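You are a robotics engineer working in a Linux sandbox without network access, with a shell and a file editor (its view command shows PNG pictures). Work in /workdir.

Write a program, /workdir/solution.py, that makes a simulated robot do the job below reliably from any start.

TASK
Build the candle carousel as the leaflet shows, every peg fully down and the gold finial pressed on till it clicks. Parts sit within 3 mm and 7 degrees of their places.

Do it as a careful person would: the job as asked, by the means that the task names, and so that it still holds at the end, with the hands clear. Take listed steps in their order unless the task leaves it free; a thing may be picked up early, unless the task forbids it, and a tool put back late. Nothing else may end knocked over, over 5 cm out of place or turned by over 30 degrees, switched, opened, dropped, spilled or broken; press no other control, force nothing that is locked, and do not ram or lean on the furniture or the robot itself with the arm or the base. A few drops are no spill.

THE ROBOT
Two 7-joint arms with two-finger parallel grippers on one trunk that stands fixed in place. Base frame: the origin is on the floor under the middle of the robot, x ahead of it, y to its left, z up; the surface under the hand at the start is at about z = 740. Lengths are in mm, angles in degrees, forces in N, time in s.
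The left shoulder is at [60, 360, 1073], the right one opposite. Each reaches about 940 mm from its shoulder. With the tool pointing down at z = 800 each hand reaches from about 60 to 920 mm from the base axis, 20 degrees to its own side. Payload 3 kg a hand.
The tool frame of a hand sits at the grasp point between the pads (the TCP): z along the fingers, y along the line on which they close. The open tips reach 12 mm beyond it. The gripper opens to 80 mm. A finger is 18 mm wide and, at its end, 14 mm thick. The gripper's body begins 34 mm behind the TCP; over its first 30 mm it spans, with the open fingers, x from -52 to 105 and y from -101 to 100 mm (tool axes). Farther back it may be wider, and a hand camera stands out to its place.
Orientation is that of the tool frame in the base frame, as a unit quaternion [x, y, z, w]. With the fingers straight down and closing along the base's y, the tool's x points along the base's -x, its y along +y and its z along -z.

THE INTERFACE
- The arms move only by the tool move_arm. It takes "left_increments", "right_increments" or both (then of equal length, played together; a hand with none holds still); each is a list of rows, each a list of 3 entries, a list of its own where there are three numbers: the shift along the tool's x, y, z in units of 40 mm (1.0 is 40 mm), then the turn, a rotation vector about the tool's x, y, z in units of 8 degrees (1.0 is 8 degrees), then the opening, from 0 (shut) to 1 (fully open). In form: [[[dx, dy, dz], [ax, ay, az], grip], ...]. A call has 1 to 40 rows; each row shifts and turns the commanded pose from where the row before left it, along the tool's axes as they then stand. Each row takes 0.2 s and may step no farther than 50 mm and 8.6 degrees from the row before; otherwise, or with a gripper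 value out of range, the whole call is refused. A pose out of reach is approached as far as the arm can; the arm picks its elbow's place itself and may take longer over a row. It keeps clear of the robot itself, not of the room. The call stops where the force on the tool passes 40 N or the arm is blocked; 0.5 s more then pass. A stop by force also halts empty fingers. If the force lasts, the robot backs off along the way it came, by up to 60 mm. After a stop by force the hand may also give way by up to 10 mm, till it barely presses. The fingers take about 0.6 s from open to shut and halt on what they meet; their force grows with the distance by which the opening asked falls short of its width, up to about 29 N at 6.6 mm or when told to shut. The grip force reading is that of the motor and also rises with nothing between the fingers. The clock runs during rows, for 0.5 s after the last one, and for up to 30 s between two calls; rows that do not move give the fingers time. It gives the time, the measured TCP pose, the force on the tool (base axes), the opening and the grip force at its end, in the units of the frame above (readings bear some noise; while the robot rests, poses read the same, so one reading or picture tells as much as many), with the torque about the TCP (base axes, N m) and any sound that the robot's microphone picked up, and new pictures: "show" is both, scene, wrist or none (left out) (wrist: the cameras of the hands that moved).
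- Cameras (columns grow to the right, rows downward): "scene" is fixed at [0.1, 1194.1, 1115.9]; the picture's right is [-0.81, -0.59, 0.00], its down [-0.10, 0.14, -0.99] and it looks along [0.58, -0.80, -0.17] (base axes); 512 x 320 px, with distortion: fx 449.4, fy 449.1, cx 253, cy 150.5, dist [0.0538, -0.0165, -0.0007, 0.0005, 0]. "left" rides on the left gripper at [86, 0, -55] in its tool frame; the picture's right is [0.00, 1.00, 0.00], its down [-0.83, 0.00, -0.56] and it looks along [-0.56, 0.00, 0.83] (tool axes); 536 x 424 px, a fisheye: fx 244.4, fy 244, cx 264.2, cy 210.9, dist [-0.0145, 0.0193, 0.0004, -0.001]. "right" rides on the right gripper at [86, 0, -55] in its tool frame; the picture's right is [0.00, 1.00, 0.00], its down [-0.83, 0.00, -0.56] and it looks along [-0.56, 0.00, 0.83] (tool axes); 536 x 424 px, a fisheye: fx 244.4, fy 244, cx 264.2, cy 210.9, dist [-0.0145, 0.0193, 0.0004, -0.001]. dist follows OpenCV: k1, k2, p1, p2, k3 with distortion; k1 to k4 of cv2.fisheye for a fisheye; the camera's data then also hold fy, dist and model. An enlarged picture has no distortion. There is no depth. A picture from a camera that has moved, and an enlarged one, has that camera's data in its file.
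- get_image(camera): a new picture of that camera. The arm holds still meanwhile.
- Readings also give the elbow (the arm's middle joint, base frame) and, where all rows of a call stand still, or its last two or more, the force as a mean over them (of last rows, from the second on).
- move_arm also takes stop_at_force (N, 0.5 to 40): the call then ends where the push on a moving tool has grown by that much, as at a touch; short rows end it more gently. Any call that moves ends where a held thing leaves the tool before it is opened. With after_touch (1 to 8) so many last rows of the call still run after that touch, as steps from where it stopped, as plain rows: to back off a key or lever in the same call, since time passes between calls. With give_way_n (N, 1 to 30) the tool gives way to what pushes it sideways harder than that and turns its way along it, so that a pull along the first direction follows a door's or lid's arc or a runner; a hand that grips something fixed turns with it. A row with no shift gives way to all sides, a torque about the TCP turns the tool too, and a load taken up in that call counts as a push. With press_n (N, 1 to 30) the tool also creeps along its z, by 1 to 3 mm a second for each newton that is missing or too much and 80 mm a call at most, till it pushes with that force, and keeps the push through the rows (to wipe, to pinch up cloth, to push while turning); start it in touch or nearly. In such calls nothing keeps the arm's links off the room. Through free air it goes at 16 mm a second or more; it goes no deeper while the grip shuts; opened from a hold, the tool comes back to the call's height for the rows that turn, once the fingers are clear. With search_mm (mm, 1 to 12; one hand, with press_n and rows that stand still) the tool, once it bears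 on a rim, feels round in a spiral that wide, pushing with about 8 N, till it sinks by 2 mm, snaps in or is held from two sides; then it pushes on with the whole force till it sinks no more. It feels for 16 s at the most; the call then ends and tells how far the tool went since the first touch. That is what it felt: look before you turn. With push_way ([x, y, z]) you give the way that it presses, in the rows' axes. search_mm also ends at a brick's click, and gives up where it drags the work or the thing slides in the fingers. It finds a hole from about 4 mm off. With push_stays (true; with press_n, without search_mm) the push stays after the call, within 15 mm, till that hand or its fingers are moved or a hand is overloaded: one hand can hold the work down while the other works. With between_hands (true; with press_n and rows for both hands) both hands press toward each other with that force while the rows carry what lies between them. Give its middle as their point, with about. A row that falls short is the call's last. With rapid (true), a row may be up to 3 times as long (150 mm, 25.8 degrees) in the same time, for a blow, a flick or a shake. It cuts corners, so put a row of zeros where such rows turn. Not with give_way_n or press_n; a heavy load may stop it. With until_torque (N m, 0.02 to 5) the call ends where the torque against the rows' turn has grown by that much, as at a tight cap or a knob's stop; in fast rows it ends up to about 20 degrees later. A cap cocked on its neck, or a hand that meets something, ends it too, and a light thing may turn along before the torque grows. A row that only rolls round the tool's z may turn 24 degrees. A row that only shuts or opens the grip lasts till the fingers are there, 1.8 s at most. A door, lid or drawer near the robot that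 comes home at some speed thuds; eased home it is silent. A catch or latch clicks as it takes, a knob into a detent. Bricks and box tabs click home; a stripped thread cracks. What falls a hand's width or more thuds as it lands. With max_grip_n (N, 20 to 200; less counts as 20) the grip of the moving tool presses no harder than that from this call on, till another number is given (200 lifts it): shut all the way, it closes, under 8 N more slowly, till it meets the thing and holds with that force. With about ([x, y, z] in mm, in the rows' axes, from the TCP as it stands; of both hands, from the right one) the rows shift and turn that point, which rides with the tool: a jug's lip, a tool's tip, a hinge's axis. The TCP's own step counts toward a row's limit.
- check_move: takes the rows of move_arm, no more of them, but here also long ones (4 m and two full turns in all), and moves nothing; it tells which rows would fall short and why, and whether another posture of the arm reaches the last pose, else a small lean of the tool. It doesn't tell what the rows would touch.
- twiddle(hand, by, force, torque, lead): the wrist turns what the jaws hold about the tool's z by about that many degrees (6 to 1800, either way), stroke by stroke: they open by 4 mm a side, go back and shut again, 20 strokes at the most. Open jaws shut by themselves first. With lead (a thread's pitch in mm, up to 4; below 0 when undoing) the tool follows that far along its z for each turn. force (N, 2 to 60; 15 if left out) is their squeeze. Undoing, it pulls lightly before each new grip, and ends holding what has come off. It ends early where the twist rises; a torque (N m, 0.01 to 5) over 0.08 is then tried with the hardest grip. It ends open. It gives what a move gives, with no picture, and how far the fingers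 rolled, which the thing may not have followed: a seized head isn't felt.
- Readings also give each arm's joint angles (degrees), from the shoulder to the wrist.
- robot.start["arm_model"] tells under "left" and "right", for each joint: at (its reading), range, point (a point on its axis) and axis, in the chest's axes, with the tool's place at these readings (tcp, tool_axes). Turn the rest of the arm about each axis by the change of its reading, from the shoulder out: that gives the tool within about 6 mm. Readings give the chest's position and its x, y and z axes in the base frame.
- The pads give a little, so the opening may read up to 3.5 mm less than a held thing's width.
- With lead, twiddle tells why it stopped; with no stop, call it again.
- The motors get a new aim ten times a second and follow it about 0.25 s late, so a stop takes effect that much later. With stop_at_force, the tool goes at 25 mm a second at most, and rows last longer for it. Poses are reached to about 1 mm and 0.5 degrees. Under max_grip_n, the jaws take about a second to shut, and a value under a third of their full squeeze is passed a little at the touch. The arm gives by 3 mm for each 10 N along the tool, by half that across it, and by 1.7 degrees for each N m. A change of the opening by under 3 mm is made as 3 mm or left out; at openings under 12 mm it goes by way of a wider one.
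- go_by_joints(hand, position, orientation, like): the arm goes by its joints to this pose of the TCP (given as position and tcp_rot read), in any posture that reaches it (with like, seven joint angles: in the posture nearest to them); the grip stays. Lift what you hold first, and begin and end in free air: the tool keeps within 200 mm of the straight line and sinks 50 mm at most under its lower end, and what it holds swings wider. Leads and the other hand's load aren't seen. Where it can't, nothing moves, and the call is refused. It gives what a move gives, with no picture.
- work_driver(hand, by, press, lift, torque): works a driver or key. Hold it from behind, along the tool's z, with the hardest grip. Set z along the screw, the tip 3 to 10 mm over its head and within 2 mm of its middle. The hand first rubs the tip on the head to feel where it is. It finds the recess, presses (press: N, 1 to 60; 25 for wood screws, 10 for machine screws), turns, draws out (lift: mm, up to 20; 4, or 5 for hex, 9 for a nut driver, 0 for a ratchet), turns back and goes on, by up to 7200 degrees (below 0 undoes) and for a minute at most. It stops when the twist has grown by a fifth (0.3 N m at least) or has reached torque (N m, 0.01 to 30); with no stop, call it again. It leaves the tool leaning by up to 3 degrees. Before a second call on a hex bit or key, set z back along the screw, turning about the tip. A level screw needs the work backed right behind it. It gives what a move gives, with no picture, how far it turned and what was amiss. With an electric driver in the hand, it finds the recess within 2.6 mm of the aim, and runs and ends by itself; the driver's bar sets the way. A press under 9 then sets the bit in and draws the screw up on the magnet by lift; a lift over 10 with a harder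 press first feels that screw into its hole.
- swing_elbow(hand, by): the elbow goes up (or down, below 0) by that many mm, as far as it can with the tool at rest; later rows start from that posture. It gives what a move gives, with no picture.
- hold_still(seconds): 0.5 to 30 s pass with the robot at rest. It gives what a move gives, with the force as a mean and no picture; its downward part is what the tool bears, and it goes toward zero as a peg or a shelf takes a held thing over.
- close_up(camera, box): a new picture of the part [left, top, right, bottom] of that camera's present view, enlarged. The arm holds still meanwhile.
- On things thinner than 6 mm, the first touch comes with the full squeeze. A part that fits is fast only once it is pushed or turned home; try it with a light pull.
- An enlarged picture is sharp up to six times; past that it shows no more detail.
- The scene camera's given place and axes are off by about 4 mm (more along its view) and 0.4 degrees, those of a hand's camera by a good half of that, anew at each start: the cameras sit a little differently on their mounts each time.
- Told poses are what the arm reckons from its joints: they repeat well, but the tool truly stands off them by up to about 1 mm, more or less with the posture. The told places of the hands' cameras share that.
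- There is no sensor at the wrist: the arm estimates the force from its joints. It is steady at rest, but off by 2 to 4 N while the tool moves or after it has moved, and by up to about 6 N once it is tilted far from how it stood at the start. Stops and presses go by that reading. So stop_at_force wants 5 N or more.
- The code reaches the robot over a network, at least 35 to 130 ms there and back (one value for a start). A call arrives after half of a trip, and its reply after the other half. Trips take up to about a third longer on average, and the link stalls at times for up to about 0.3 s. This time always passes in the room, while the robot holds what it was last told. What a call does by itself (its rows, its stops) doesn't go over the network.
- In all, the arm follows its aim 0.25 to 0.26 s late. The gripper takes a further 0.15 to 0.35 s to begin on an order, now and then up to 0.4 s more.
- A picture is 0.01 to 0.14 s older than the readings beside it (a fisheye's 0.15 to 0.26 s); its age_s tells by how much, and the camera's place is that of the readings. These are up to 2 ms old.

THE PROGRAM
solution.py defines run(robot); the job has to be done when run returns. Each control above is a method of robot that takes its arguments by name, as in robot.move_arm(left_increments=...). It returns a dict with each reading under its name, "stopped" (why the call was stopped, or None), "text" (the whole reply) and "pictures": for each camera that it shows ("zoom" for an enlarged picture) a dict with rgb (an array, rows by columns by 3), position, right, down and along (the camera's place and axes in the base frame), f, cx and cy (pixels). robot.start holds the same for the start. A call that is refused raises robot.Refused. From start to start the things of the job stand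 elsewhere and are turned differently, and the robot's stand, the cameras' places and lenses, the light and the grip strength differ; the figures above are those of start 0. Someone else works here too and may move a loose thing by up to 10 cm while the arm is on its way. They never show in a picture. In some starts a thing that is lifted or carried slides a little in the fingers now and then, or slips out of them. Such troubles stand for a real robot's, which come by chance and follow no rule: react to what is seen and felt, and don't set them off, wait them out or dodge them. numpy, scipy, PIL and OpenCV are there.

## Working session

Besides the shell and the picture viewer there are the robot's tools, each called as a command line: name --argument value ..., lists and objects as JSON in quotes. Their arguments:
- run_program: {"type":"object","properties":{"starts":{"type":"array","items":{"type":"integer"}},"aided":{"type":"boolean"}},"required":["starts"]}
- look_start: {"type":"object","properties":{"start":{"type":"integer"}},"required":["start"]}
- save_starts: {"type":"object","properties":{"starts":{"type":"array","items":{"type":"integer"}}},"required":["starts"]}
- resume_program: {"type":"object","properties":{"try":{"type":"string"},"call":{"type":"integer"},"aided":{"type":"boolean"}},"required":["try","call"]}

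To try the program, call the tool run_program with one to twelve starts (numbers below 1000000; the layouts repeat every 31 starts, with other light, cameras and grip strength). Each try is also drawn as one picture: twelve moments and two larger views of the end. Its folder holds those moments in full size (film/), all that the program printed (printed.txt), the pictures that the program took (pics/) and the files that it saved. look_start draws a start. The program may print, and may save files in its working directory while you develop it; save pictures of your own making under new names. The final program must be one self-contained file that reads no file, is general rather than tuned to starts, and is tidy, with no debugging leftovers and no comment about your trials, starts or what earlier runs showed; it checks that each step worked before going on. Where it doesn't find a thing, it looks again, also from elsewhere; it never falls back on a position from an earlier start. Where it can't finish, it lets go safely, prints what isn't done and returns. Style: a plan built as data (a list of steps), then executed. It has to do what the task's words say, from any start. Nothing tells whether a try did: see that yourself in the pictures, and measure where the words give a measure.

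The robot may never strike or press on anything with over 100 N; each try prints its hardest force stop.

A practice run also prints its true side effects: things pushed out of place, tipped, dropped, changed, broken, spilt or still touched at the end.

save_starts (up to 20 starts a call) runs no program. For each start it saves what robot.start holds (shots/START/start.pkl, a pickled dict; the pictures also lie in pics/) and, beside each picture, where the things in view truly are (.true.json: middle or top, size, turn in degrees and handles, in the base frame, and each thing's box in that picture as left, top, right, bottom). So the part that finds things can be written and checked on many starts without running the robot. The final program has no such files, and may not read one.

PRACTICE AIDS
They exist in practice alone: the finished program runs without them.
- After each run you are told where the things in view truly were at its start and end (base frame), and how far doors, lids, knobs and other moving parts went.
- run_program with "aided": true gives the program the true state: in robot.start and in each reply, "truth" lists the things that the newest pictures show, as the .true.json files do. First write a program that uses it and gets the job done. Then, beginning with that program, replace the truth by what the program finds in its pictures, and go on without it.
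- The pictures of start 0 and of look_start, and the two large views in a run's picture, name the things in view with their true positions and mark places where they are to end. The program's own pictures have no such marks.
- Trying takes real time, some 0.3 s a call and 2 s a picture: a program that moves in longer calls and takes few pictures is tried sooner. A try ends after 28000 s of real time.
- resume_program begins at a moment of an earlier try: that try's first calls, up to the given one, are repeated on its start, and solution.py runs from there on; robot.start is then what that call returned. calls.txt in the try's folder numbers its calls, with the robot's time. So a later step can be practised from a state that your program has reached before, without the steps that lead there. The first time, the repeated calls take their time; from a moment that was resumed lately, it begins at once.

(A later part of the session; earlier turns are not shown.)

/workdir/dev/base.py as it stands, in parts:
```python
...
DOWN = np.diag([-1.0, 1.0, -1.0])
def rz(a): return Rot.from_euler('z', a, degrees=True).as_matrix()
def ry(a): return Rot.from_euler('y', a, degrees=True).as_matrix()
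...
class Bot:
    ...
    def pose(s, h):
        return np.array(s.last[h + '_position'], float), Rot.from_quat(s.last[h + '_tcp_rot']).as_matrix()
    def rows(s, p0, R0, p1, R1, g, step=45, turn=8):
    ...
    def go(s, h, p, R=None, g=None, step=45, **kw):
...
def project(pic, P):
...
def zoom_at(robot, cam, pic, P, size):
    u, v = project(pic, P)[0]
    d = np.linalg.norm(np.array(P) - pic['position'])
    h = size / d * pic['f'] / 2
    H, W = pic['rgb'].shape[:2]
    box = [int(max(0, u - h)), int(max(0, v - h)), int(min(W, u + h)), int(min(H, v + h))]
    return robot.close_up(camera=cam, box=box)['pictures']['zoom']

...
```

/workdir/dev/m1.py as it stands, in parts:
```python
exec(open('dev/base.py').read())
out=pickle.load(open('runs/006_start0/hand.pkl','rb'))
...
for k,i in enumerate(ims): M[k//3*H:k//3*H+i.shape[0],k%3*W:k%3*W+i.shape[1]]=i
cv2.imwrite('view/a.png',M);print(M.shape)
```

run_program --starts '[0,1,2,3,4,5]' --aided true

```text
start 0: the program ran to its end; ended at 12 s after 24 calls; force stops 0; side effects: none; picture: runs/007_start0/film.png
truly, at the start (base frame, mm): carousel plinth middle [740.0, 99.0, 756.0], turned -93.0 degrees; carousel turntable middle [892.0, 527.0, 818.0], turned 158.0 degrees; carousel snowman middle [610.0, 325.0, 778.0], turned 141.0 degrees; carousel snowman middle [587.0, 283.0, 770.0], turned 3.0 degrees; carousel snowman middle [886.0, 341.0, 778.0], turned -94.0 degrees; carousel pillar middle [630.0, 490.0, 801.0], turned -90.0 degrees; carousel pillar middle [685.0, 490.0, 801.0], turned -90.0 degrees; carousel pillar middle [740.0, 490.0, 801.0], turned -90.0 degrees; carousel canopy middle [767.0, 348.0, 760.0], turned -90.0 degrees; vane hub middle [878.0, -264.0, 764.0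], turned 133.0 degrees; carousel vane middle [609.0, -180.0, 763.0], turned -82.0 degrees; carousel vane middle [658.0, -173.0, 763.0], turned -82.0 degrees; carousel vane middle [708.0, -166.0, 763.0], turned -82.0 degrees; carousel vane middle [742.0, -350.0, 751.0], turned -23.0 degrees; carousel vane middle [807.0, -152.0, 763.0], turned -82.0 degrees; carousel vane middle [857.0, -145.0, 763.0], turned -82.0 degrees
truly, at the end (base frame, mm): carousel plinth middle [740.0, 99.0, 756.0], turned -93.0 degrees; carousel turntable middle [892.0, 527.0, 818.0], turned 158.0 degrees; carousel snowman middle [610.0, 325.0, 778.0], turned 141.0 degrees; carousel snowman middle [587.0, 283.0, 770.0], turned 3.0 degrees; carousel snowman middle [886.0, 341.0, 778.0], turned -94.0 degrees; carousel pillar middle [630.0, 490.0, 801.0], turned -90.0 degrees; carousel pillar middle [685.0, 490.0, 801.0], turned -90.0 degrees; carousel pillar middle [740.0, 490.0, 801.0], turned -90.0 degrees; carousel canopy middle [767.0, 348.0, 760.0], turned -90.0 degrees; vane hub middle [878.0, -264.0, 764.0], turned 133.0 degrees; carousel vane middle [609.0, -180.0, 763.0], turned -82.0 degrees; carousel vane middle [658.0, -173.0, 763.0], turned -82.0 degrees; carousel vane middle [708.0, -166.0, 763.0], turned -82.0 degrees; carousel vane middle [742.0, -350.0, 751.0], turned -23.0 degrees; carousel vane middle [807.0, -152.0, 763.0], turned -82.0 degrees; carousel vane middle [857.0, -145.0, 763.0], turned -82.0 degrees

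start 1: the program ran to its end; ended at 12 s after 24 calls; force stops 0; side effects: none; picture: runs/007_start1/film.png
truly, at the start (base frame, mm): carousel plinth middle [683.0, -17.0, 756.0], turned 162.0 degrees; carousel turntable middle [839.0, 332.0, 819.0], turned -92.0 degrees; carousel snowman middle [885.0, 437.0, 770.0], turned 137.0 degrees; carousel snowman middle [583.0, 293.0, 753.0], turned -87.0 degrees; carousel snowman middle [700.0, 471.0, 751.0], turned 170.0 degrees; carousel pillar middle [640.0, 364.0, 801.0], turned -92.0 degrees; carousel pillar middle [695.0, 362.0, 801.0], turned -92.0 degrees; carousel pillar middle [750.0, 360.0, 801.0], turned -92.0 degrees; carousel canopy middle [772.0, 217.0, 760.0], turned -92.0 degrees; vane hub middle [824.0, -396.0, 764.0], turned 34.0 degrees; carousel vane middle [580.0, -220.0, 746.0], turned -110.0 degrees; carousel vane middle [668.0, -252.0, 763.0], turned -92.0 degrees; carousel vane middle [718.0, -254.0, 763.0], turned -92.0 degrees; carousel vane middle [768.0, -256.0, 763.0], turned -92.0 degrees; carousel vane middle [818.0, -258.0, 763.0], turned -92.0 degrees; carousel vane middle [868.0, -259.0, 763.0], turned -92.0 degrees
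truly, at the end (base frame, mm): carousel plinth middle [683.0, -17.0, 756.0], turned 162.0 degrees; carousel turntable middle [839.0, 332.0, 819.0], turned -92.0 degrees; carousel snowman middle [885.0, 437.0, 770.0], turned 137.0 degrees; carousel snowman middle [583.0, 293.0, 753.0], turned -87.0 degrees; carousel snowman middle [700.0, 471.0, 751.0], turned 170.0 degrees; carousel pillar middle [640.0, 364.0, 801.0], turned -92.0 degrees; carousel pillar middle [695.0, 362.0, 801.0], turned -92.0 degrees; carousel pillar middle [750.0, 360.0, 801.0], turned -92.0 degrees; carousel canopy middle [772.0, 217.0, 760.0], turned -92.0 degrees; vane hub middle [824.0, -396.0, 764.0], turned 34.0 degrees; carousel vane middle [580.0, -220.0, 746.0], turned -110.0 degrees; carousel vane middle [668.0, -252.0, 763.0], turned -92.0 degrees; carousel vane middle [718.0, -254.0, 763.0], turned -92.0 degrees; carousel vane middle [768.0, -256.0, 763.0], turned -92.0 degrees; carousel vane middle [818.0, -258.0, 763.0], turned -92.0 degrees; carousel vane middle [868.0, -259.0, 763.0], turned -92.0 degrees

start 2: the program ran to its end; ended at 11 s after 24 calls; force stops 0; side effects: none; picture: runs/007_start2/film.png
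truly, at the start (base frame, mm): carousel plinth middle [761.0, 140.0, 756.0], turned -179.0 degrees; carousel turntable middle [920.0, 492.0, 807.0], turned -88.0 degrees; carousel snowman middle [588.0, 552.0, 770.0], turned -170.0 degrees; carousel snowman middle [704.0, 402.0, 762.0], turned -100.0 degrees; carousel snowman middle [628.0, 327.0, 778.0], turned 151.0 degrees; carousel pillar middle [630.0, 540.0, 801.0], turned -90.0 degrees; carousel pillar middle [685.0, 540.0, 801.0], turned -90.0 degrees; carousel pillar middle [740.0, 540.0, 801.0], turned -90.0 degrees; carousel canopy middle [767.0, 398.0, 760.0], turned -90.0 degrees; vane hub middle [859.0, -253.0, 764.0], turned -114.0 degrees; carousel vane middle [594.0, -74.0, 763.0], turned -91.0 degrees; carousel vane middle [644.0, -75.0, 763.0], turned -91.0 degrees; carousel vane middle [644.0, -249.0, 758.0], turned -22.0 degrees; carousel vane middle [717.0, -33.0, 750.0], turned -97.0 degrees; carousel vane middle [794.0, -77.0, 763.0], turned -91.0 degrees; carousel vane middle [844.0, -78.0, 763.0], turned -91.0 degrees
truly, at the end (base frame, mm): carousel plinth middle [761.0, 140.0, 756.0], turned -179.0 degrees; carousel turntable middle [920.0, 492.0, 807.0], turned -88.0 degrees; carousel snowman middle [588.0, 552.0, 770.0], turned -170.0 degrees; carousel snowman middle [704.0, 402.0, 762.0], turned -100.0 degrees; carousel snowman middle [628.0, 327.0, 778.0], turned 151.0 degrees; carousel pillar middle [630.0, 540.0, 801.0], turned -90.0 degrees; carousel pillar middle [685.0, 540.0, 801.0], turned -90.0 degrees; carousel pillar middle [740.0, 540.0, 801.0], turned -90.0 degrees; carousel canopy middle [767.0, 398.0, 760.0], turned -90.0 degrees; vane hub middle [859.0, -253.0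, 764.0], turned -114.0 degrees; carousel vane middle [594.0, -74.0, 763.0], turned -91.0 degrees; carousel vane middle [644.0, -75.0, 763.0], turned -91.0 degrees; carousel vane middle [644.0, -249.0, 758.0], turned -22.0 degrees; carousel vane middle [717.0, -33.0, 750.0], turned -97.0 degrees; carousel vane middle [794.0, -77.0, 763.0], turned -91.0 degrees; carousel vane middle [844.0, -78.0, 763.0], turned -91.0 degrees

start 3: the program ran to its end; ended at 10 s after 24 calls; force stops 0; side effects: none; picture: runs/007_start3/film.png
truly, at the start (base frame, mm): carousel plinth middle [764.0, 139.0, 756.0], turned -85.0 degrees; carousel turntable middle [821.0, 549.0, 818.0], turned -113.0 degrees; carousel snowman middle [589.0, 441.0, 770.0], turned 3.0 degrees; carousel snowman middle [585.0, 572.0, 770.0], turned -47.0 degrees; carousel snowman middle [863.0, 344.0, 778.0], turned -64.0 degrees; carousel pillar middle [630.0, 540.0, 801.0], turned -90.0 degrees; carousel pillar middle [685.0, 540.0, 801.0], turned -90.0 degrees; carousel pillar middle [740.0, 540.0, 801.0], turned -90.0 degrees; carousel canopy middle [767.0, 398.0, 760.0], turned -90.0 degrees; vane hub middle [828.0, -250.0, 764.0], turned 20.0 degrees; carousel vane middle [620.0, -99.0, 763.0], turned -90.0 degrees; carousel vane middle [670.0, -99.0, 763.0], turned -90.0 degrees; carousel vane middle [720.0, -99.0, 763.0], turned -90.0 degrees; carousel vane middle [770.0, -99.0, 763.0], turned -90.0 degrees; carousel vane middle [820.0, -99.0, 763.0], turned -90.0 degrees; carousel vane middle [870.0, -99.0, 763.0], turned -90.0 degrees
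truly, at the end (base frame, mm): carousel plinth middle [764.0, 139.0, 756.0], turned -85.0 degrees; carousel turntable middle [821.0, 549.0, 818.0], turned -113.0 degrees; carousel snowman middle [589.0, 441.0, 770.0], turned 3.0 degrees; carousel snowman middle [585.0, 572.0, 770.0], turned -47.0 degrees; carousel snowman middle [863.0, 344.0, 778.0], turned -64.0 degrees; carousel pillar middle [630.0, 540.0, 801.0], turned -90.0 degrees; carousel pillar middle [685.0, 540.0, 801.0], turned -90.0 degrees; carousel pillar middle [740.0, 540.0, 801.0], turned -90.0 degrees; carousel canopy middle [767.0, 398.0, 760.0], turned -90.0 degrees; vane hub middle [828.0, -250.0, 764.0], turned 20.0 degrees; carousel vane middle [620.0, -99.0, 763.0], turned -90.0 degrees; carousel vane middle [670.0, -99.0, 763.0], turned -90.0 degrees; carousel vane middle [720.0, -99.0, 763.0], turned -90.0 degrees; carousel vane middle [770.0, -99.0, 763.0], turned -90.0 degrees; carousel vane middle [820.0, -99.0, 763.0], turned -90.0 degrees; carousel vane middle [870.0, -99.0, 763.0], turned -90.0 degrees

start 4: the program ran to its end; ended at 12 s after 24 calls; force stops 0; side effects: none; picture: runs/007_start4/film.png
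truly, at the start (base frame, mm): carousel plinth middle [724.0, 52.0, 756.0], turned -81.0 degrees; carousel turntable middle [903.0, 371.0, 810.0], turned -109.0 degrees; carousel snowman middle [588.0, 245.0, 770.0], turned 23.0 degrees; carousel snowman middle [884.0, 154.0, 751.0], turned 0.0 degrees; carousel snowman middle [693.0, 282.0, 759.0], turned 90.0 degrees; carousel pillar middle [630.0, 440.0, 801.0], turned -90.0 degrees; carousel pillar middle [685.0, 440.0, 801.0], turned -90.0 degrees; carousel pillar middle [740.0, 440.0, 801.0], turned -90.0 degrees; carousel canopy middle [767.0, 298.0, 760.0], turned -90.0 degrees; vane hub middle [847.0, -327.0, 764.0], turned 158.0 degrees; carousel vane middle [586.0, -156.0, 754.0], turned -110.0 degrees; carousel vane middle [661.0, -156.0, 763.0], turned -98.0 degrees; carousel vane middle [711.0, -163.0, 763.0], turned -98.0 degrees; carousel vane middle [760.0, -171.0, 763.0], turned -98.0 degrees; carousel vane middle [810.0, -178.0, 763.0], turned -98.0 degrees; carousel vane middle [859.0, -185.0, 763.0], turned -98.0 degrees
truly, at the end (base frame, mm): carousel plinth middle [724.0, 52.0, 756.0], turned -81.0 degrees; carousel turntable middle [903.0, 371.0, 810.0], turned -109.0 degrees; carousel snowman middle [588.0, 245.0, 770.0], turned 23.0 degrees; carousel snowman middle [884.0, 154.0, 751.0], turned 0.0 degrees; carousel snowman middle [693.0, 282.0, 759.0], turned 90.0 degrees; carousel pillar middle [630.0, 440.0, 801.0], turned -90.0 degrees; carousel pillar middle [685.0, 440.0, 801.0], turned -90.0 degrees; carousel pillar middle [740.0, 440.0, 801.0], turned -90.0 degrees; carousel canopy middle [767.0, 298.0, 760.0], turned -90.0 degrees; vane hub middle [847.0, -327.0, 764.0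], turned 158.0 degrees; carousel vane middle [586.0, -156.0, 754.0], turned -110.0 degrees; carousel vane middle [661.0, -156.0, 763.0], turned -98.0 degrees; carousel vane middle [711.0, -163.0, 763.0], turned -98.0 degrees; carousel vane middle [760.0, -171.0, 763.0], turned -98.0 degrees; carousel vane middle [810.0, -178.0, 763.0], turned -98.0 degrees; carousel vane middle [859.0, -185.0, 763.0], turned -98.0 degrees

start 5: the program ran to its end; ended at 10 s after 24 calls; force stops 0; side effects: none; picture: runs/007_start5/film.png
truly, at the start (base frame, mm): carousel plinth middle [641.0, 118.0, 756.0], turned 53.0 degrees; carousel turntable middle [741.0, 530.0, 818.0], turned 171.0 degrees; carousel snowman middle [525.0, 467.0, 778.0], turned -151.0 degrees; carousel snowman middle [512.0, 331.0, 778.0], turned 80.0 degrees; carousel snowman middle [768.0, 432.0, 778.0], turned 176.0 degrees; carousel pillar middle [519.0, 507.0, 801.0], turned -85.0 degrees; carousel pillar middle [574.0, 512.0, 801.0], turned -85.0 degrees; carousel pillar middle [629.0, 516.0, 801.0], turned -85.0 degrees; carousel canopy middle [668.0, 377.0, 760.0], turned -85.0 degrees; vane hub middle [723.0, -328.0, 764.0], turned 3.0 degrees; carousel vane middle [497.0, -183.0, 754.0], turned -79.0 degrees; carousel vane middle [554.0, -165.0, 763.0], turned -86.0 degrees; carousel vane middle [604.0, -161.0, 763.0], turned -86.0 degrees; carousel vane middle [654.0, -158.0, 763.0], turned -86.0 degrees; carousel vane middle [704.0, -155.0, 763.0], turned -86.0 degrees; carousel vane middle [801.0, -295.0, 748.0], turned 89.0 degrees
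truly, at the end (base frame, mm): carousel plinth middle [641.0, 118.0, 756.0], turned 53.0 degrees; carousel turntable middle [741.0, 530.0, 818.0], turned 171.0 degrees; carousel snowman middle [525.0, 467.0, 778.0], turned -151.0 degrees; carousel snowman middle [512.0, 331.0, 778.0], turned 80.0 degrees; carousel snowman middle [768.0, 432.0, 778.0], turned 176.0 degrees; carousel pillar middle [519.0, 507.0, 801.0], turned -85.0 degrees; carousel pillar middle [574.0, 512.0, 801.0], turned -85.0 degrees; carousel pillar middle [629.0, 516.0, 801.0], turned -85.0 degrees; carousel canopy middle [668.0, 377.0, 760.0], turned -85.0 degrees; vane hub middle [723.0, -328.0, 764.0], turned 3.0 degrees; carousel vane middle [497.0, -183.0, 754.0], turned -79.0 degrees; carousel vane middle [554.0, -165.0, 763.0], turned -86.0 degrees; carousel vane middle [604.0, -161.0, 763.0], turned -86.0 degrees; carousel vane middle [654.0, -158.0, 763.0], turned -86.0 degrees; carousel vane middle [704.0, -155.0, 763.0], turned -86.0 degrees; carousel vane middle [801.0, -295.0, 748.0], turned 89.0 degrees
```

```bash
cd /workdir; ls runs; df -h . | tail -1; du -sh runs
```

```text
002_start1
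004_start0
005_start0
006_start0
007_start0
007_start1
007_start2
007_start3
007_start4
007_start5
/dev/vda        252G  1.6G   80G   2% /
192M	runs
```

```bash
cd /workdir; cat > dev/ortho.py <<'E'
exec(open('dev/base.py').read())
def ortho(pics,c,half,z,res=0.5):
    n=int(2*half/res); g=(np.arange(n)-n/2)*res
    X,Y=np.meshgrid(c[0]-g,c[1]-g,indexing='ij')
    P=np.stack([X.ravel(),Y.ravel(),np.full(X.size,z)],1)
    out=np.zeros((n,n,3),np.uint8)
    for p in pics:
        uv=project(p,P).reshape(n,n,2).astype(np.float32)
        im=cv2.remap(p['rgb'],uv[...,0],uv[...,1],cv2.INTER_LINEAR)
        H,W=p['rgb'].shape[:2]
        m=(uv[...,0]>1)&(uv[...,0]<W-2)&(uv[...,1]>1)&(uv[...,1]<H-2)
        out[m]=im[m]
    return out
if __name__=='__main__':
    import sys,glob
    ims=[]
    h=sys.argv[1]
    for s in sys.argv[2:]:
        d=pickle.load(open(glob.glob(f'runs/*_start{s}/survey.pkl')[-1],'rb'))
        pics=[d[h,1,'raw']]+[d[h,1,i,j] for i in(-1,1) for j in (-1,1)]
        c=pics[0]['position']+[20,0,0]
        im=ortho(pics,c,225,755,0.85)[...,::-1].copy()
        cv2.putText(im,'%s c=%d,%d'%(s,c[0],c[1]),(3,14),0,.5,(0,255,255),1)
        ims.append(im)
    while len(ims)%3: ims.append(ims[0]*0)
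    cv2.imwrite('view/a.png',np.vstack([np.hstack(ims[i:i+3]) for i in range(0,len(ims),3)]))
E
python3 dev/ortho.py right 0 1 2 3 4 5
```

```text
(no output)
```

View /workdir/view/a.png

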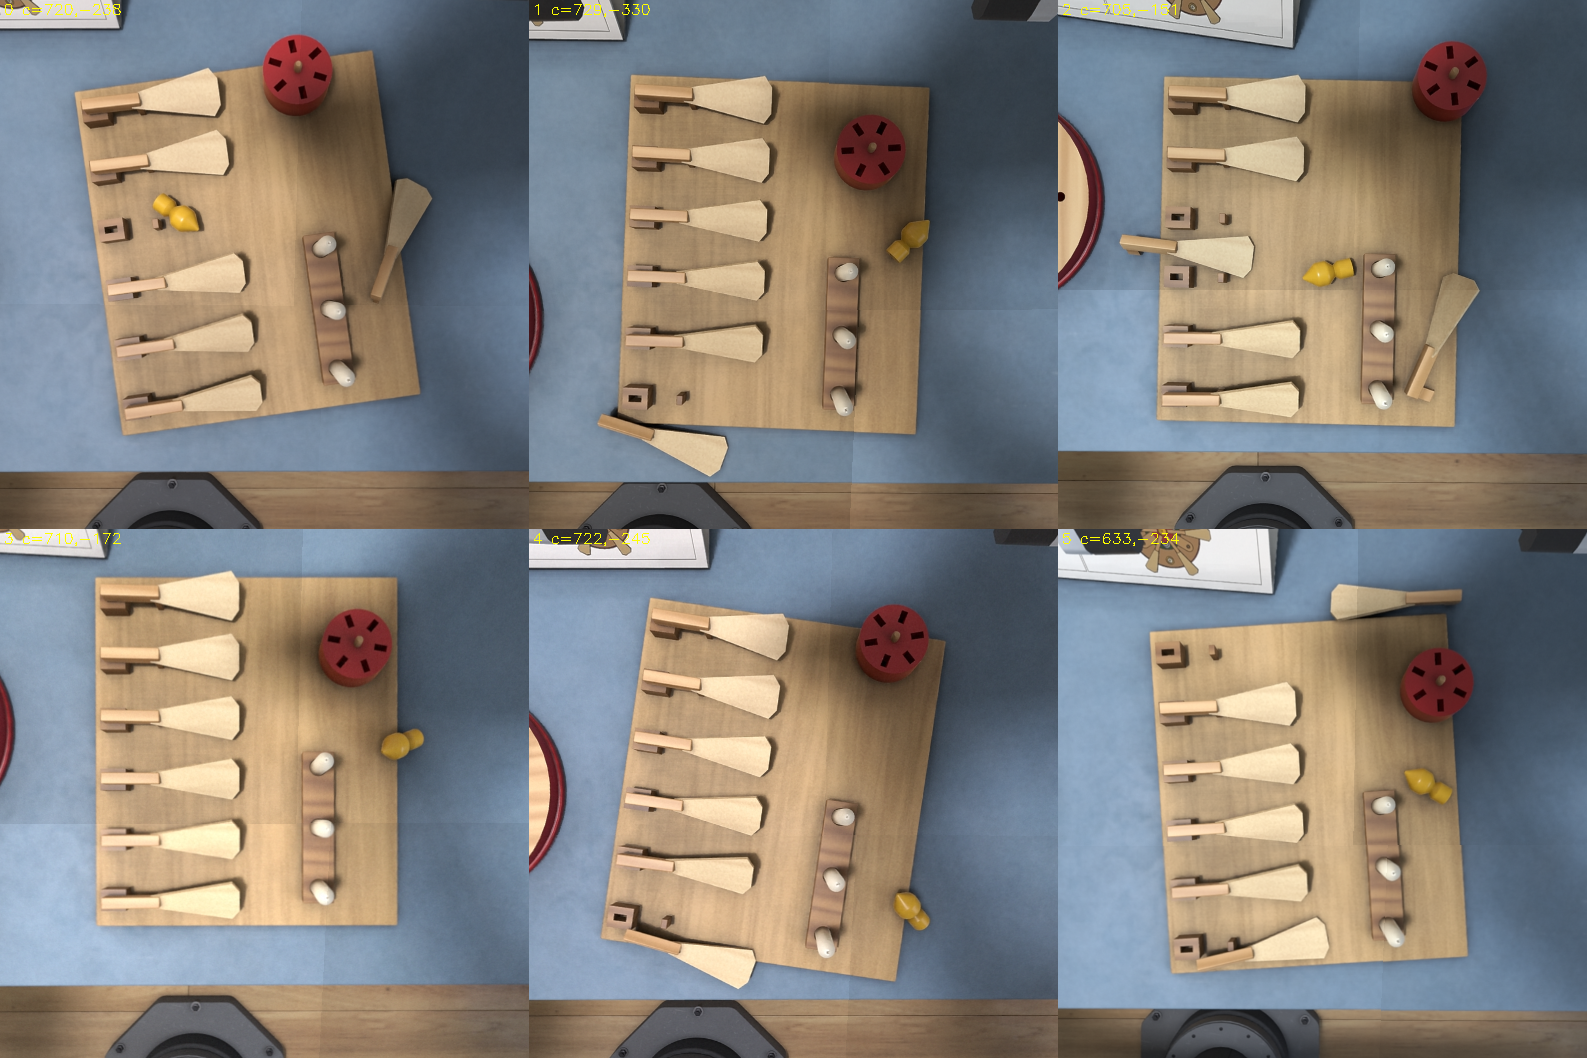

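```bash
cd /workdir; cat > dev/e1.py <<'E'
def run(robot):
    b = Bot(robot)
    sc = robot.start['pictures']['scene']
    out = {}
    def show(h, name, size, off, under=True):
        v = sc['along'] * 1 - sc['down'] * 0.05; v /= np.linalg.norm(v)
        P = sc['position'] + v * (430 if h == 'right' else 520)
        z = np.array([0, 0, -1.]); z -= v * (z @ v); z /= np.linalg.norm(z)
        R = np.stack([-v, np.cross(z, -v), z], 1)
        for k, Rk in enumerate([R, R @ rz(90 if h == 'left' else -90)] + ([R @ ry(45)] if under else [])):
            b.go(h, P - Rk[:, 2] * off, Rk); r = b.go(h, P - Rk[:, 2] * off, Rk, show='wrist' if k == 0 else 'none')
            out[name, k] = (zoom_at(robot, 'scene', sc, P, size), b.pose(h), r[h + '_width'])
            if k == 0:
                p, Q = b.pose(h)
                out[name, 'own'] = (zoom_at(robot, h, r['pictures'][h], p + Q[:, 2] * off, size), b.pose(h), r[h + '_width'])
        print(name, r[h + '_width'], r[h + '_grip_force'], r[h+'_ft_force'])
    def job(h, name, p, R, op, size, off, under=True):
        p = np.array(p, float)
        b.go(h, [p[0], p[1], 950], R, g=op / 80); b.go(h, p + [0, 0, 20], R); b.go(h, p + [0, 0, 20], R)
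        r = b.go(h, p, R, step=5); print(name, r['stopped'], r[h + '_position'])
        r = b.go(h, p, R, g=0); r = robot.hold_still(seconds=1); print(r[h+'_width'], r[h+'_grip_force'])
        b.go(h, p + [0, 0, 30], R, step=6); b.go(h, [p[0], p[1], 980], R)
        show(h, name, size, off, under)
        b.go(h, [p[0], p[1], 980], R); b.go(h, p + [0, 0, 25], R); b.go(h, p + [0, 0, 25], R)
        r = b.go(h, p, R, step=3, stop_at_force=10); print(r['text'][:200], r[h + '_position'])
        b.go(h, b.pose(h)[0], R, g=op / 80); robot.hold_still(seconds=.5); b.go(h, [p[0], p[1], 950], R)
    if sc['position'][1] > 0:
        job('left', 'pillar', [630, 490, 845], rz(0) @ DOWN, 40, 130, 44)
        job('left', 'snowman', [610, 325, 811], rz(-45)@DOWN, 40, 80, 33)
        job('left', 'canopy', [808, 348, 766], DOWN, 45, 170, 0)
        job('left', 'turntable', [892, 527, 870], DOWN, 30, 170, 52)
    else:
        job('right', 'candle', [680.5, -217.5, 800], DOWN, 40, 90, 20)
        job('right', 'hub', [828, -250, 774], DOWN, 80, 90, 10)
        job('right', 'vane', [670, -70, 768], rz(90) @ DOWN, 30, 150, 5)
        job('right', 'finial', [751, -283, 757], rz(70) @ DOWN, 45, 70, 0)
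    pickle.dump(out, open('parts.pkl', 'wb'))
E
cat dev/base.py dev/e1.py > solution.py
```

```text
(no output)
```

run_program --starts '[0,3]' --aided true

```text
start 0: the program ran to its end; ended at 147 s after 101 calls; force stops 0; side effects: none; picture: runs/008_start0/film.png
truly, at the start (base frame, mm): carousel plinth middle [740.0, 99.0, 756.0], turned -93.0 degrees; carousel turntable middle [892.0, 527.0, 818.0], turned 158.0 degrees; carousel snowman middle [610.0, 325.0, 778.0], turned 141.0 degrees; carousel snowman middle [587.0, 283.0, 770.0], turned 3.0 degrees; carousel snowman middle [886.0, 341.0, 778.0], turned -94.0 degrees; carousel pillar middle [630.0, 490.0, 801.0], turned -90.0 degrees; carousel pillar middle [685.0, 490.0, 801.0], turned -90.0 degrees; carousel pillar middle [740.0, 490.0, 801.0], turned -90.0 degrees; carousel canopy middle [767.0, 348.0, 760.0], turned -90.0 degrees; vane hub middle [878.0, -264.0, 764.0], turned 133.0 degrees; carousel vane middle [609.0, -180.0, 763.0], turned -82.0 degrees; carousel vane middle [658.0, -173.0, 763.0], turned -82.0 degrees; carousel vane middle [708.0, -166.0, 763.0], turned -82.0 degrees; carousel vane middle [742.0, -350.0, 751.0], turned -23.0 degrees; carousel vane middle [807.0, -152.0, 763.0], turned -82.0 degrees; carousel vane middle [857.0, -145.0, 763.0], turned -82.0 degrees
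truly, at the end (base frame, mm): carousel plinth middle [740.0, 99.0, 756.0], turned -93.0 degrees; carousel turntable middle [892.0, 527.0, 818.0], turned 158.0 degrees; carousel snowman middle [609.0, 326.0, 778.0], turned 144.0 degrees; carousel snowman middle [587.0, 283.0, 770.0], turned 3.0 degrees; carousel snowman middle [886.0, 341.0, 778.0], turned -94.0 degrees; carousel pillar middle [629.0, 490.0, 801.0], turned -96.0 degrees; carousel pillar middle [685.0, 490.0, 801.0], turned -90.0 degrees; carousel pillar middle [740.0, 490.0, 801.0], turned -90.0 degrees; carousel canopy middle [767.0, 349.0, 760.0], turned -90.0 degrees; vane hub middle [878.0, -264.0, 764.0], turned 133.0 degrees; carousel vane middle [609.0, -180.0, 763.0], turned -82.0 degrees; carousel vane middle [658.0, -173.0, 763.0], turned -82.0 degrees; carousel vane middle [708.0, -166.0, 763.0], turned -82.0 degrees; carousel vane middle [742.0, -350.0, 751.0], turned -23.0 degrees; carousel vane middle [807.0, -152.0, 763.0], turned -82.0 degrees; carousel vane middle [857.0, -145.0, 763.0], turned -82.0 degrees
pillar None [630.4, 490.1, 845.2]
15.8 29.5
pillar 15.8 29.3 [0.3, -1.4, 2.6]
t: 30.1
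left_position: [629.5, 489.4, 845.2]
left_tcp_rot: [0.0, 1.0, 0.004, -0.001]
left_ft_force: [0.8, -3.2, 3.3]
left_torque: [0.25, 0.21, -0.01]
left_width: 16.0
left_grip_force: 29.2
left_joint  [629.5, 489.4, 845.2]
snowman None [610.2, 324.8, 810.6]
10.8 28.8
snowman 10.0 29.0 [1.6, -1.9, 1.7]
t: 67.3
left_position: [610.8, 324.5, 816.7]
left_tcp_rot: [0.384, 0.924, 0.002, -0.001]
left_ft_force: [1.2, -1.7, 1.7]
left_torque: [0.25, 0.08, -0.1]
left_width: 10.0
left_grip_force: 29.1
left_joi [610.8, 324.5, 816.7]
canopy None [808.6, 347.4, 766.5]
24.2 29.3
canopy 24.2 29.3 [1.5, -0.8, 1.9]
t: 105.7
left_position: [808.1, 348.5, 767.2]
left_tcp_rot: [-0.001, 1.0, 0.003, -0.002]
left_ft_force: [-0.1, -0.7, 3.2]
left_torque: [-0.05, 0.11, -0.13]
left_width: 24.2
left_grip_force: 28.4
left_ [808.1, 348.5, 767.2]
turntable None [857.1, 462.1, 943.1]
0.0 21.0
turntable 0.0 21.6 [2.2, -0.5, 2.3]
t: 143.2
left_position: [821.2, 551.1, 962.4]
left_tcp_rot: [0.047, 0.998, 0.026, -0.045]
left_ft_force: [1.0, -0.7, 2.5]
left_torque: [-0.03, 0.08, -0.05]
left_width: 0.0
left_grip_force: 21.3
left_j [821.2, 551.1, 962.4]

start 3: the program ran to its end; ended at 137 s after 100 calls; force stops 1, the hardest at 40 N; side effects: none; picture: runs/008_start3/film.png
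truly, at the start (base frame, mm): carousel plinth middle [764.0, 139.0, 756.0], turned -85.0 degrees; carousel turntable middle [821.0, 549.0, 818.0], turned -113.0 degrees; carousel snowman middle [589.0, 441.0, 770.0], turned 3.0 degrees; carousel snowman middle [585.0, 572.0, 770.0], turned -47.0 degrees; carousel snowman middle [863.0, 344.0, 778.0], turned -64.0 degrees; carousel pillar middle [630.0, 540.0, 801.0], turned -90.0 degrees; carousel pillar middle [685.0, 540.0, 801.0], turned -90.0 degrees; carousel pillar middle [740.0, 540.0, 801.0], turned -90.0 degrees; carousel canopy middle [767.0, 398.0, 760.0], turned -90.0 degrees; vane hub middle [828.0, -250.0, 764.0], turned 20.0 degrees; carousel vane middle [620.0, -99.0, 763.0], turned -90.0 degrees; carousel vane middle [670.0, -99.0, 763.0], turned -90.0 degrees; carousel vane middle [720.0, -99.0, 763.0], turned -90.0 degrees; carousel vane middle [770.0, -99.0, 763.0], turned -90.0 degrees; carousel vane middle [820.0, -99.0, 763.0], turned -90.0 degrees; carousel vane middle [870.0, -99.0, 763.0], turned -90.0 degrees
truly, at the end (base frame, mm): carousel plinth middle [764.0, 139.0, 756.0], turned -85.0 degrees; carousel turntable middle [821.0, 549.0, 818.0], turned -113.0 degrees; carousel snowman middle [589.0, 441.0, 770.0], turned 3.0 degrees; carousel snowman middle [585.0, 572.0, 770.0], turned -47.0 degrees; carousel snowman middle [863.0, 344.0, 778.0], turned -64.0 degrees; carousel pillar middle [630.0, 540.0, 801.0], turned -90.0 degrees; carousel pillar middle [685.0, 540.0, 801.0], turned -90.0 degrees; carousel pillar middle [740.0, 540.0, 801.0], turned -90.0 degrees; carousel canopy middle [767.0, 398.0, 760.0], turned -90.0 degrees; vane hub middle [828.0, -248.0, 764.0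], turned 20.0 degrees; carousel vane middle [620.0, -98.0, 762.0], turned -90.0 degrees; carousel vane middle [670.0, -98.0, 762.0], turned -90.0 degrees; carousel vane middle [720.0, -98.0, 762.0], turned -90.0 degrees; carousel vane middle [770.0, -98.0, 762.0], turned -90.0 degrees; carousel vane middle [820.0, -98.0, 762.0], turned -90.0 degrees; carousel vane middle [870.0, -98.0, 762.0], turned -90.0 degrees
candle None [680.6, -217.2, 799.7]
11.9 35.2
candle 11.9 35.5 [-0.3, -4.9, -1.0]
t: 30.5
left_position: [513.5, 346.9, 1025.9]
left_tcp_rot: [-0.001, 1.0, 0.0, -0.001]
left_ft_force: [-0.4, 0.3, -2.0]
left_torque: [-0.08, 0.04, -0.09]
left_width: 79.9
left_grip_force: 0.1
left_joi [681.1, -218.3, 799.9]
hub None [827.8, -250.2, 773.7]
55.8 34.5
hub 55.8 34.9 [0.1, -3.5, -1.3]
t: 65.7
left_position: [513.5, 346.7, 1025.9]
left_tcp_rot: [-0.001, 1.0, 0.0, -0.001]
left_ft_force: [0.6, -0.6, 0.1]
left_torque: [0.13, 0.03, 0.0]
left_width: 79.9
left_grip_force: 0.0
left_joint a [827.6, -249.5, 773.9]
vane None [669.7, -70.6, 768.1]
8.3 35.0
vane 8.6 35.4 [0.0, -2.2, -0.9]
t: 99.6
left_position: [513.5, 346.7, 1026.0]
left_tcp_rot: [-0.001, 1.0, 0.0, -0.001]
left_ft_force: [0.6, -1.0, -0.1]
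left_torque: [0.16, -0.05, -0.03]
left_width: 79.9
left_grip_force: 0.1
left_joi [670.2, -70.1, 767.8]
finial None [750.0, -283.4, 760.8]
36.7 0.1
finial 19.4 34.7 [-1.4, -5.3, -0.3]
t: 133.3
left_position: [513.5, 346.9, 1025.8]
left_tcp_rot: [-0.001, 1.0, 0.0, -0.001]
left_ft_force: [-0.6, 0.9, 0.0]
left_torque: [-0.06, -0.03, 0.04]
left_width: 79.9
left_grip_force: 0.1
left_joi [751.4, -283.5, 773.3]
```

```bash
cd /workdir; for r in runs/008_start0 runs/008_start3 runs/007_start0 runs/007_start1 runs/007_start2; do stat -c '%y %n' $r/solution.py $r/pics/000_left.png $r/film.png $r/*.pkl| cut -c12-19,36-; done; cat > dev/m1.py <<'E'
exec(open('dev/base.py').read())
out={}
for s in (0,3): out.update(pickle.load(open(f'runs/008_start{s}/parts.pkl','rb')))
ims=[]
for n in ('pillar','snowman','canopy','candle','hub','vane','finial'):
    row=[]
    for k in (0,1,2,'own'):
        im=out[n,k][0]['rgb'][...,::-1]
        if k=='own': im=cv2.resize(im[::-1,::-1],(320,320),interpolation=cv2.INTER_AREA)
        else: im=im[:,56:456]
        row.append(im)
    ims.append(np.hstack(row))
cv2.imwrite('view/a.png',np.vstack(ims[:3]));cv2.imwrite('view/b.png',np.vstack(ims[3:]))
E
python3 dev/m1.py
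```

```text
04:53:06 runs/008_start0/solution.py
00:00:00 runs/008_start0/pics/000_left.png
00:00:00 runs/008_start0/film.png
04:57:30 runs/008_start0/parts.pkl
04:53:04 runs/008_start3/solution.py
00:00:00 runs/008_start3/pics/000_left.png
00:00:00 runs/008_start3/film.png
04:57:41 runs/008_start3/parts.pkl
04:50:03 runs/007_start0/solution.py
00:00:00 runs/007_start0/pics/000_left.png
00:00:00 runs/007_start0/film.png
04:50:42 runs/007_start0/survey.pkl
04:50:46 runs/007_start1/solution.py
00:00:00 runs/007_start1/pics/000_left.png
00:00:00 runs/007_start1/film.png
04:51:22 runs/007_start1/survey.pkl
04:50:48 runs/007_start2/solution.py
00:00:00 runs/007_start2/pics/000_left.png
00:00:00 runs/007_start2/film.png
04:51:20 runs/007_start2/survey.pkl
```

View /workdir/view/a.png

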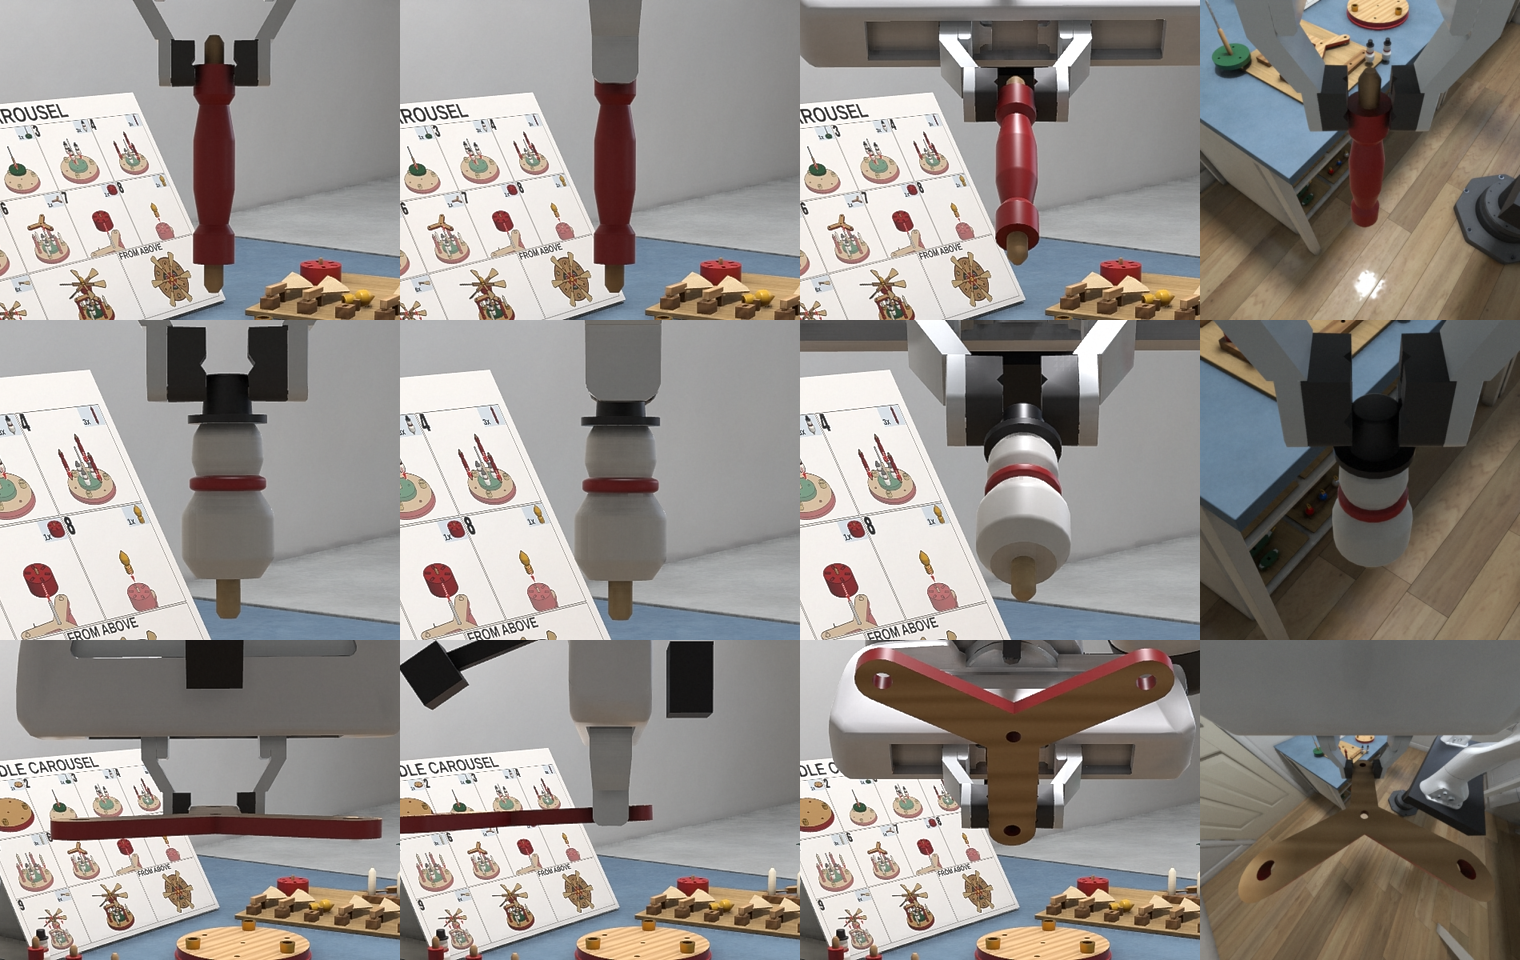

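View /workdir/view/b.png

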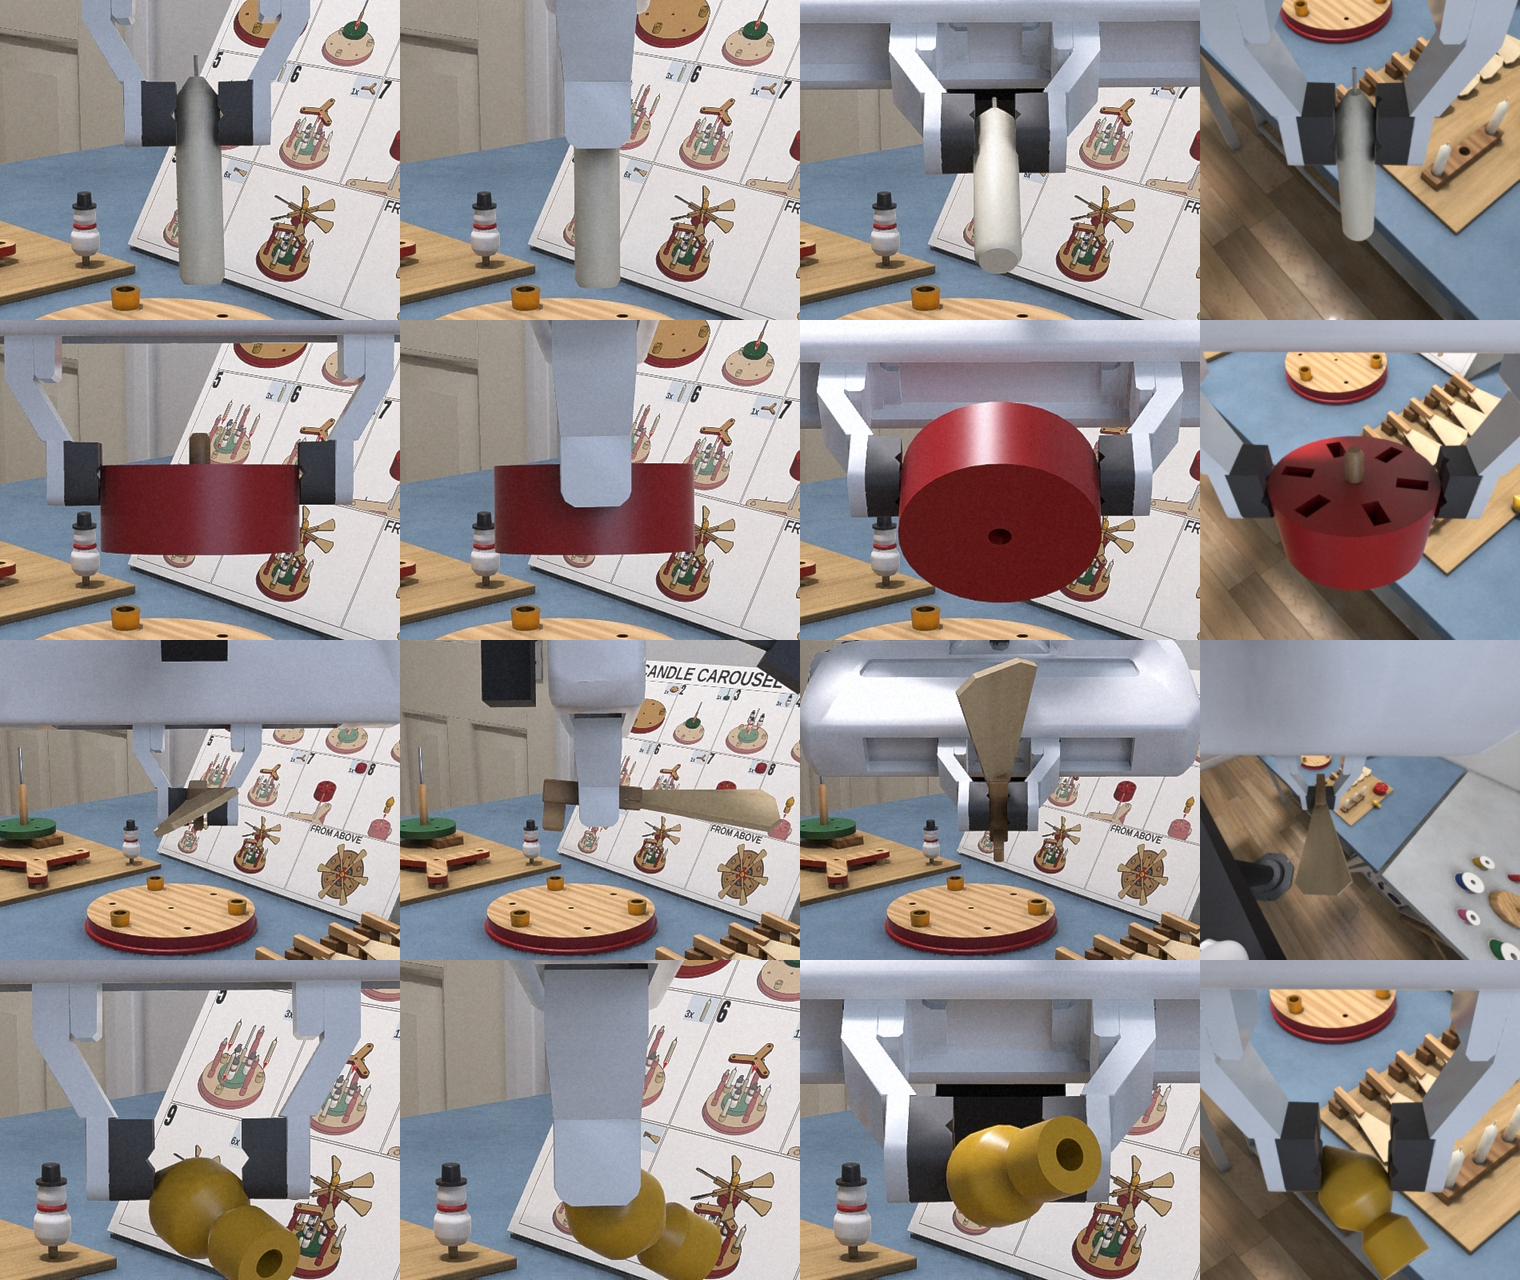

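```bash
cd /workdir; cat > dev/m1.py <<'E'
exec(open('dev/base.py').read())
out={}
for s in (0,3): out.update(pickle.load(open(f'runs/008_start{s}/parts.pkl','rb')))
def met(n,k,xr,zr,s):
    z,(p,R),w=out[n,k]
    d=R.T@z['along']; ax=0 if abs(d[1])>abs(d[0]) else 1
    A,Z=np.meshgrid(np.arange(xr[0]*s,xr[1]*s)/s,np.arange(zr[0]*s,zr[1]*s)/s)
    P=p+A.reshape(-1,1)*R[:,ax]+Z.reshape(-1,1)*R[:,2]
    uv=project(z,P).reshape(*A.shape,2).astype(np.float32)
    im=cv2.remap(z['rgb'][...,::-1],uv[...,0],uv[...,1],cv2.INTER_CUBIC)
    im=(255*(im/255.)**.7).astype(np.uint8)
    o=im.copy()
    for a in range(xr[0],xr[1]):
        if a%5==0: cv2.line(o,((a-xr[0])*s,0),((a-xr[0])*s,9999),(255,255,0),1)
    for a in range(zr[0],zr[1]):
        if a%5==0: cv2.line(o,(0,(a-zr[0])*s),(9999,(a-zr[0])*s),(255,255,0),1)
    im=cv2.addWeighted(im,.7,o,.3,0)
    for a in range(zr[0],zr[1]):
        if a%10==0: cv2.putText(im,str(a),(0,(a-zr[0])*s),0,.4,(0,0,255),1)
    for a in range(xr[0],xr[1]):
        if a%10==0: cv2.putText(im,str(a),((a-xr[0])*s,12),0,.4,(0,0,255),1)
    return im
def hs(ims):
    H=max(i.shape[0] for i in ims)
    return np.hstack([np.pad(i,((0,H-i.shape[0]),(0,4),(0,0))) for i in ims])
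cv2.imwrite('view/a.png',hs([met('pillar',0,(-20,20),(-15,100),10),met('snowman',0,(-20,20),(-8,68),15),met('candle',0,(-18,18),(-18,55),15)]))
cv2.imwrite('view/b.png',np.vstack([hs([met('vane',1,(-35,90),(-15,25),12)]),hs([met('hub',0,(-35,35),(-12,30),12),met('vane',0,(-27,27),(-15,25),12)])[:,:1504][:, :1504] if 0 else np.pad(hs([met('hub',0,(-35,35),(-12,30),12),met('vane',0,(-27,27),(-15,25),12)]),((0,0),(0,8),(0,0)))]))
E
python3 dev/m1.py
```

```text
(no output)
```

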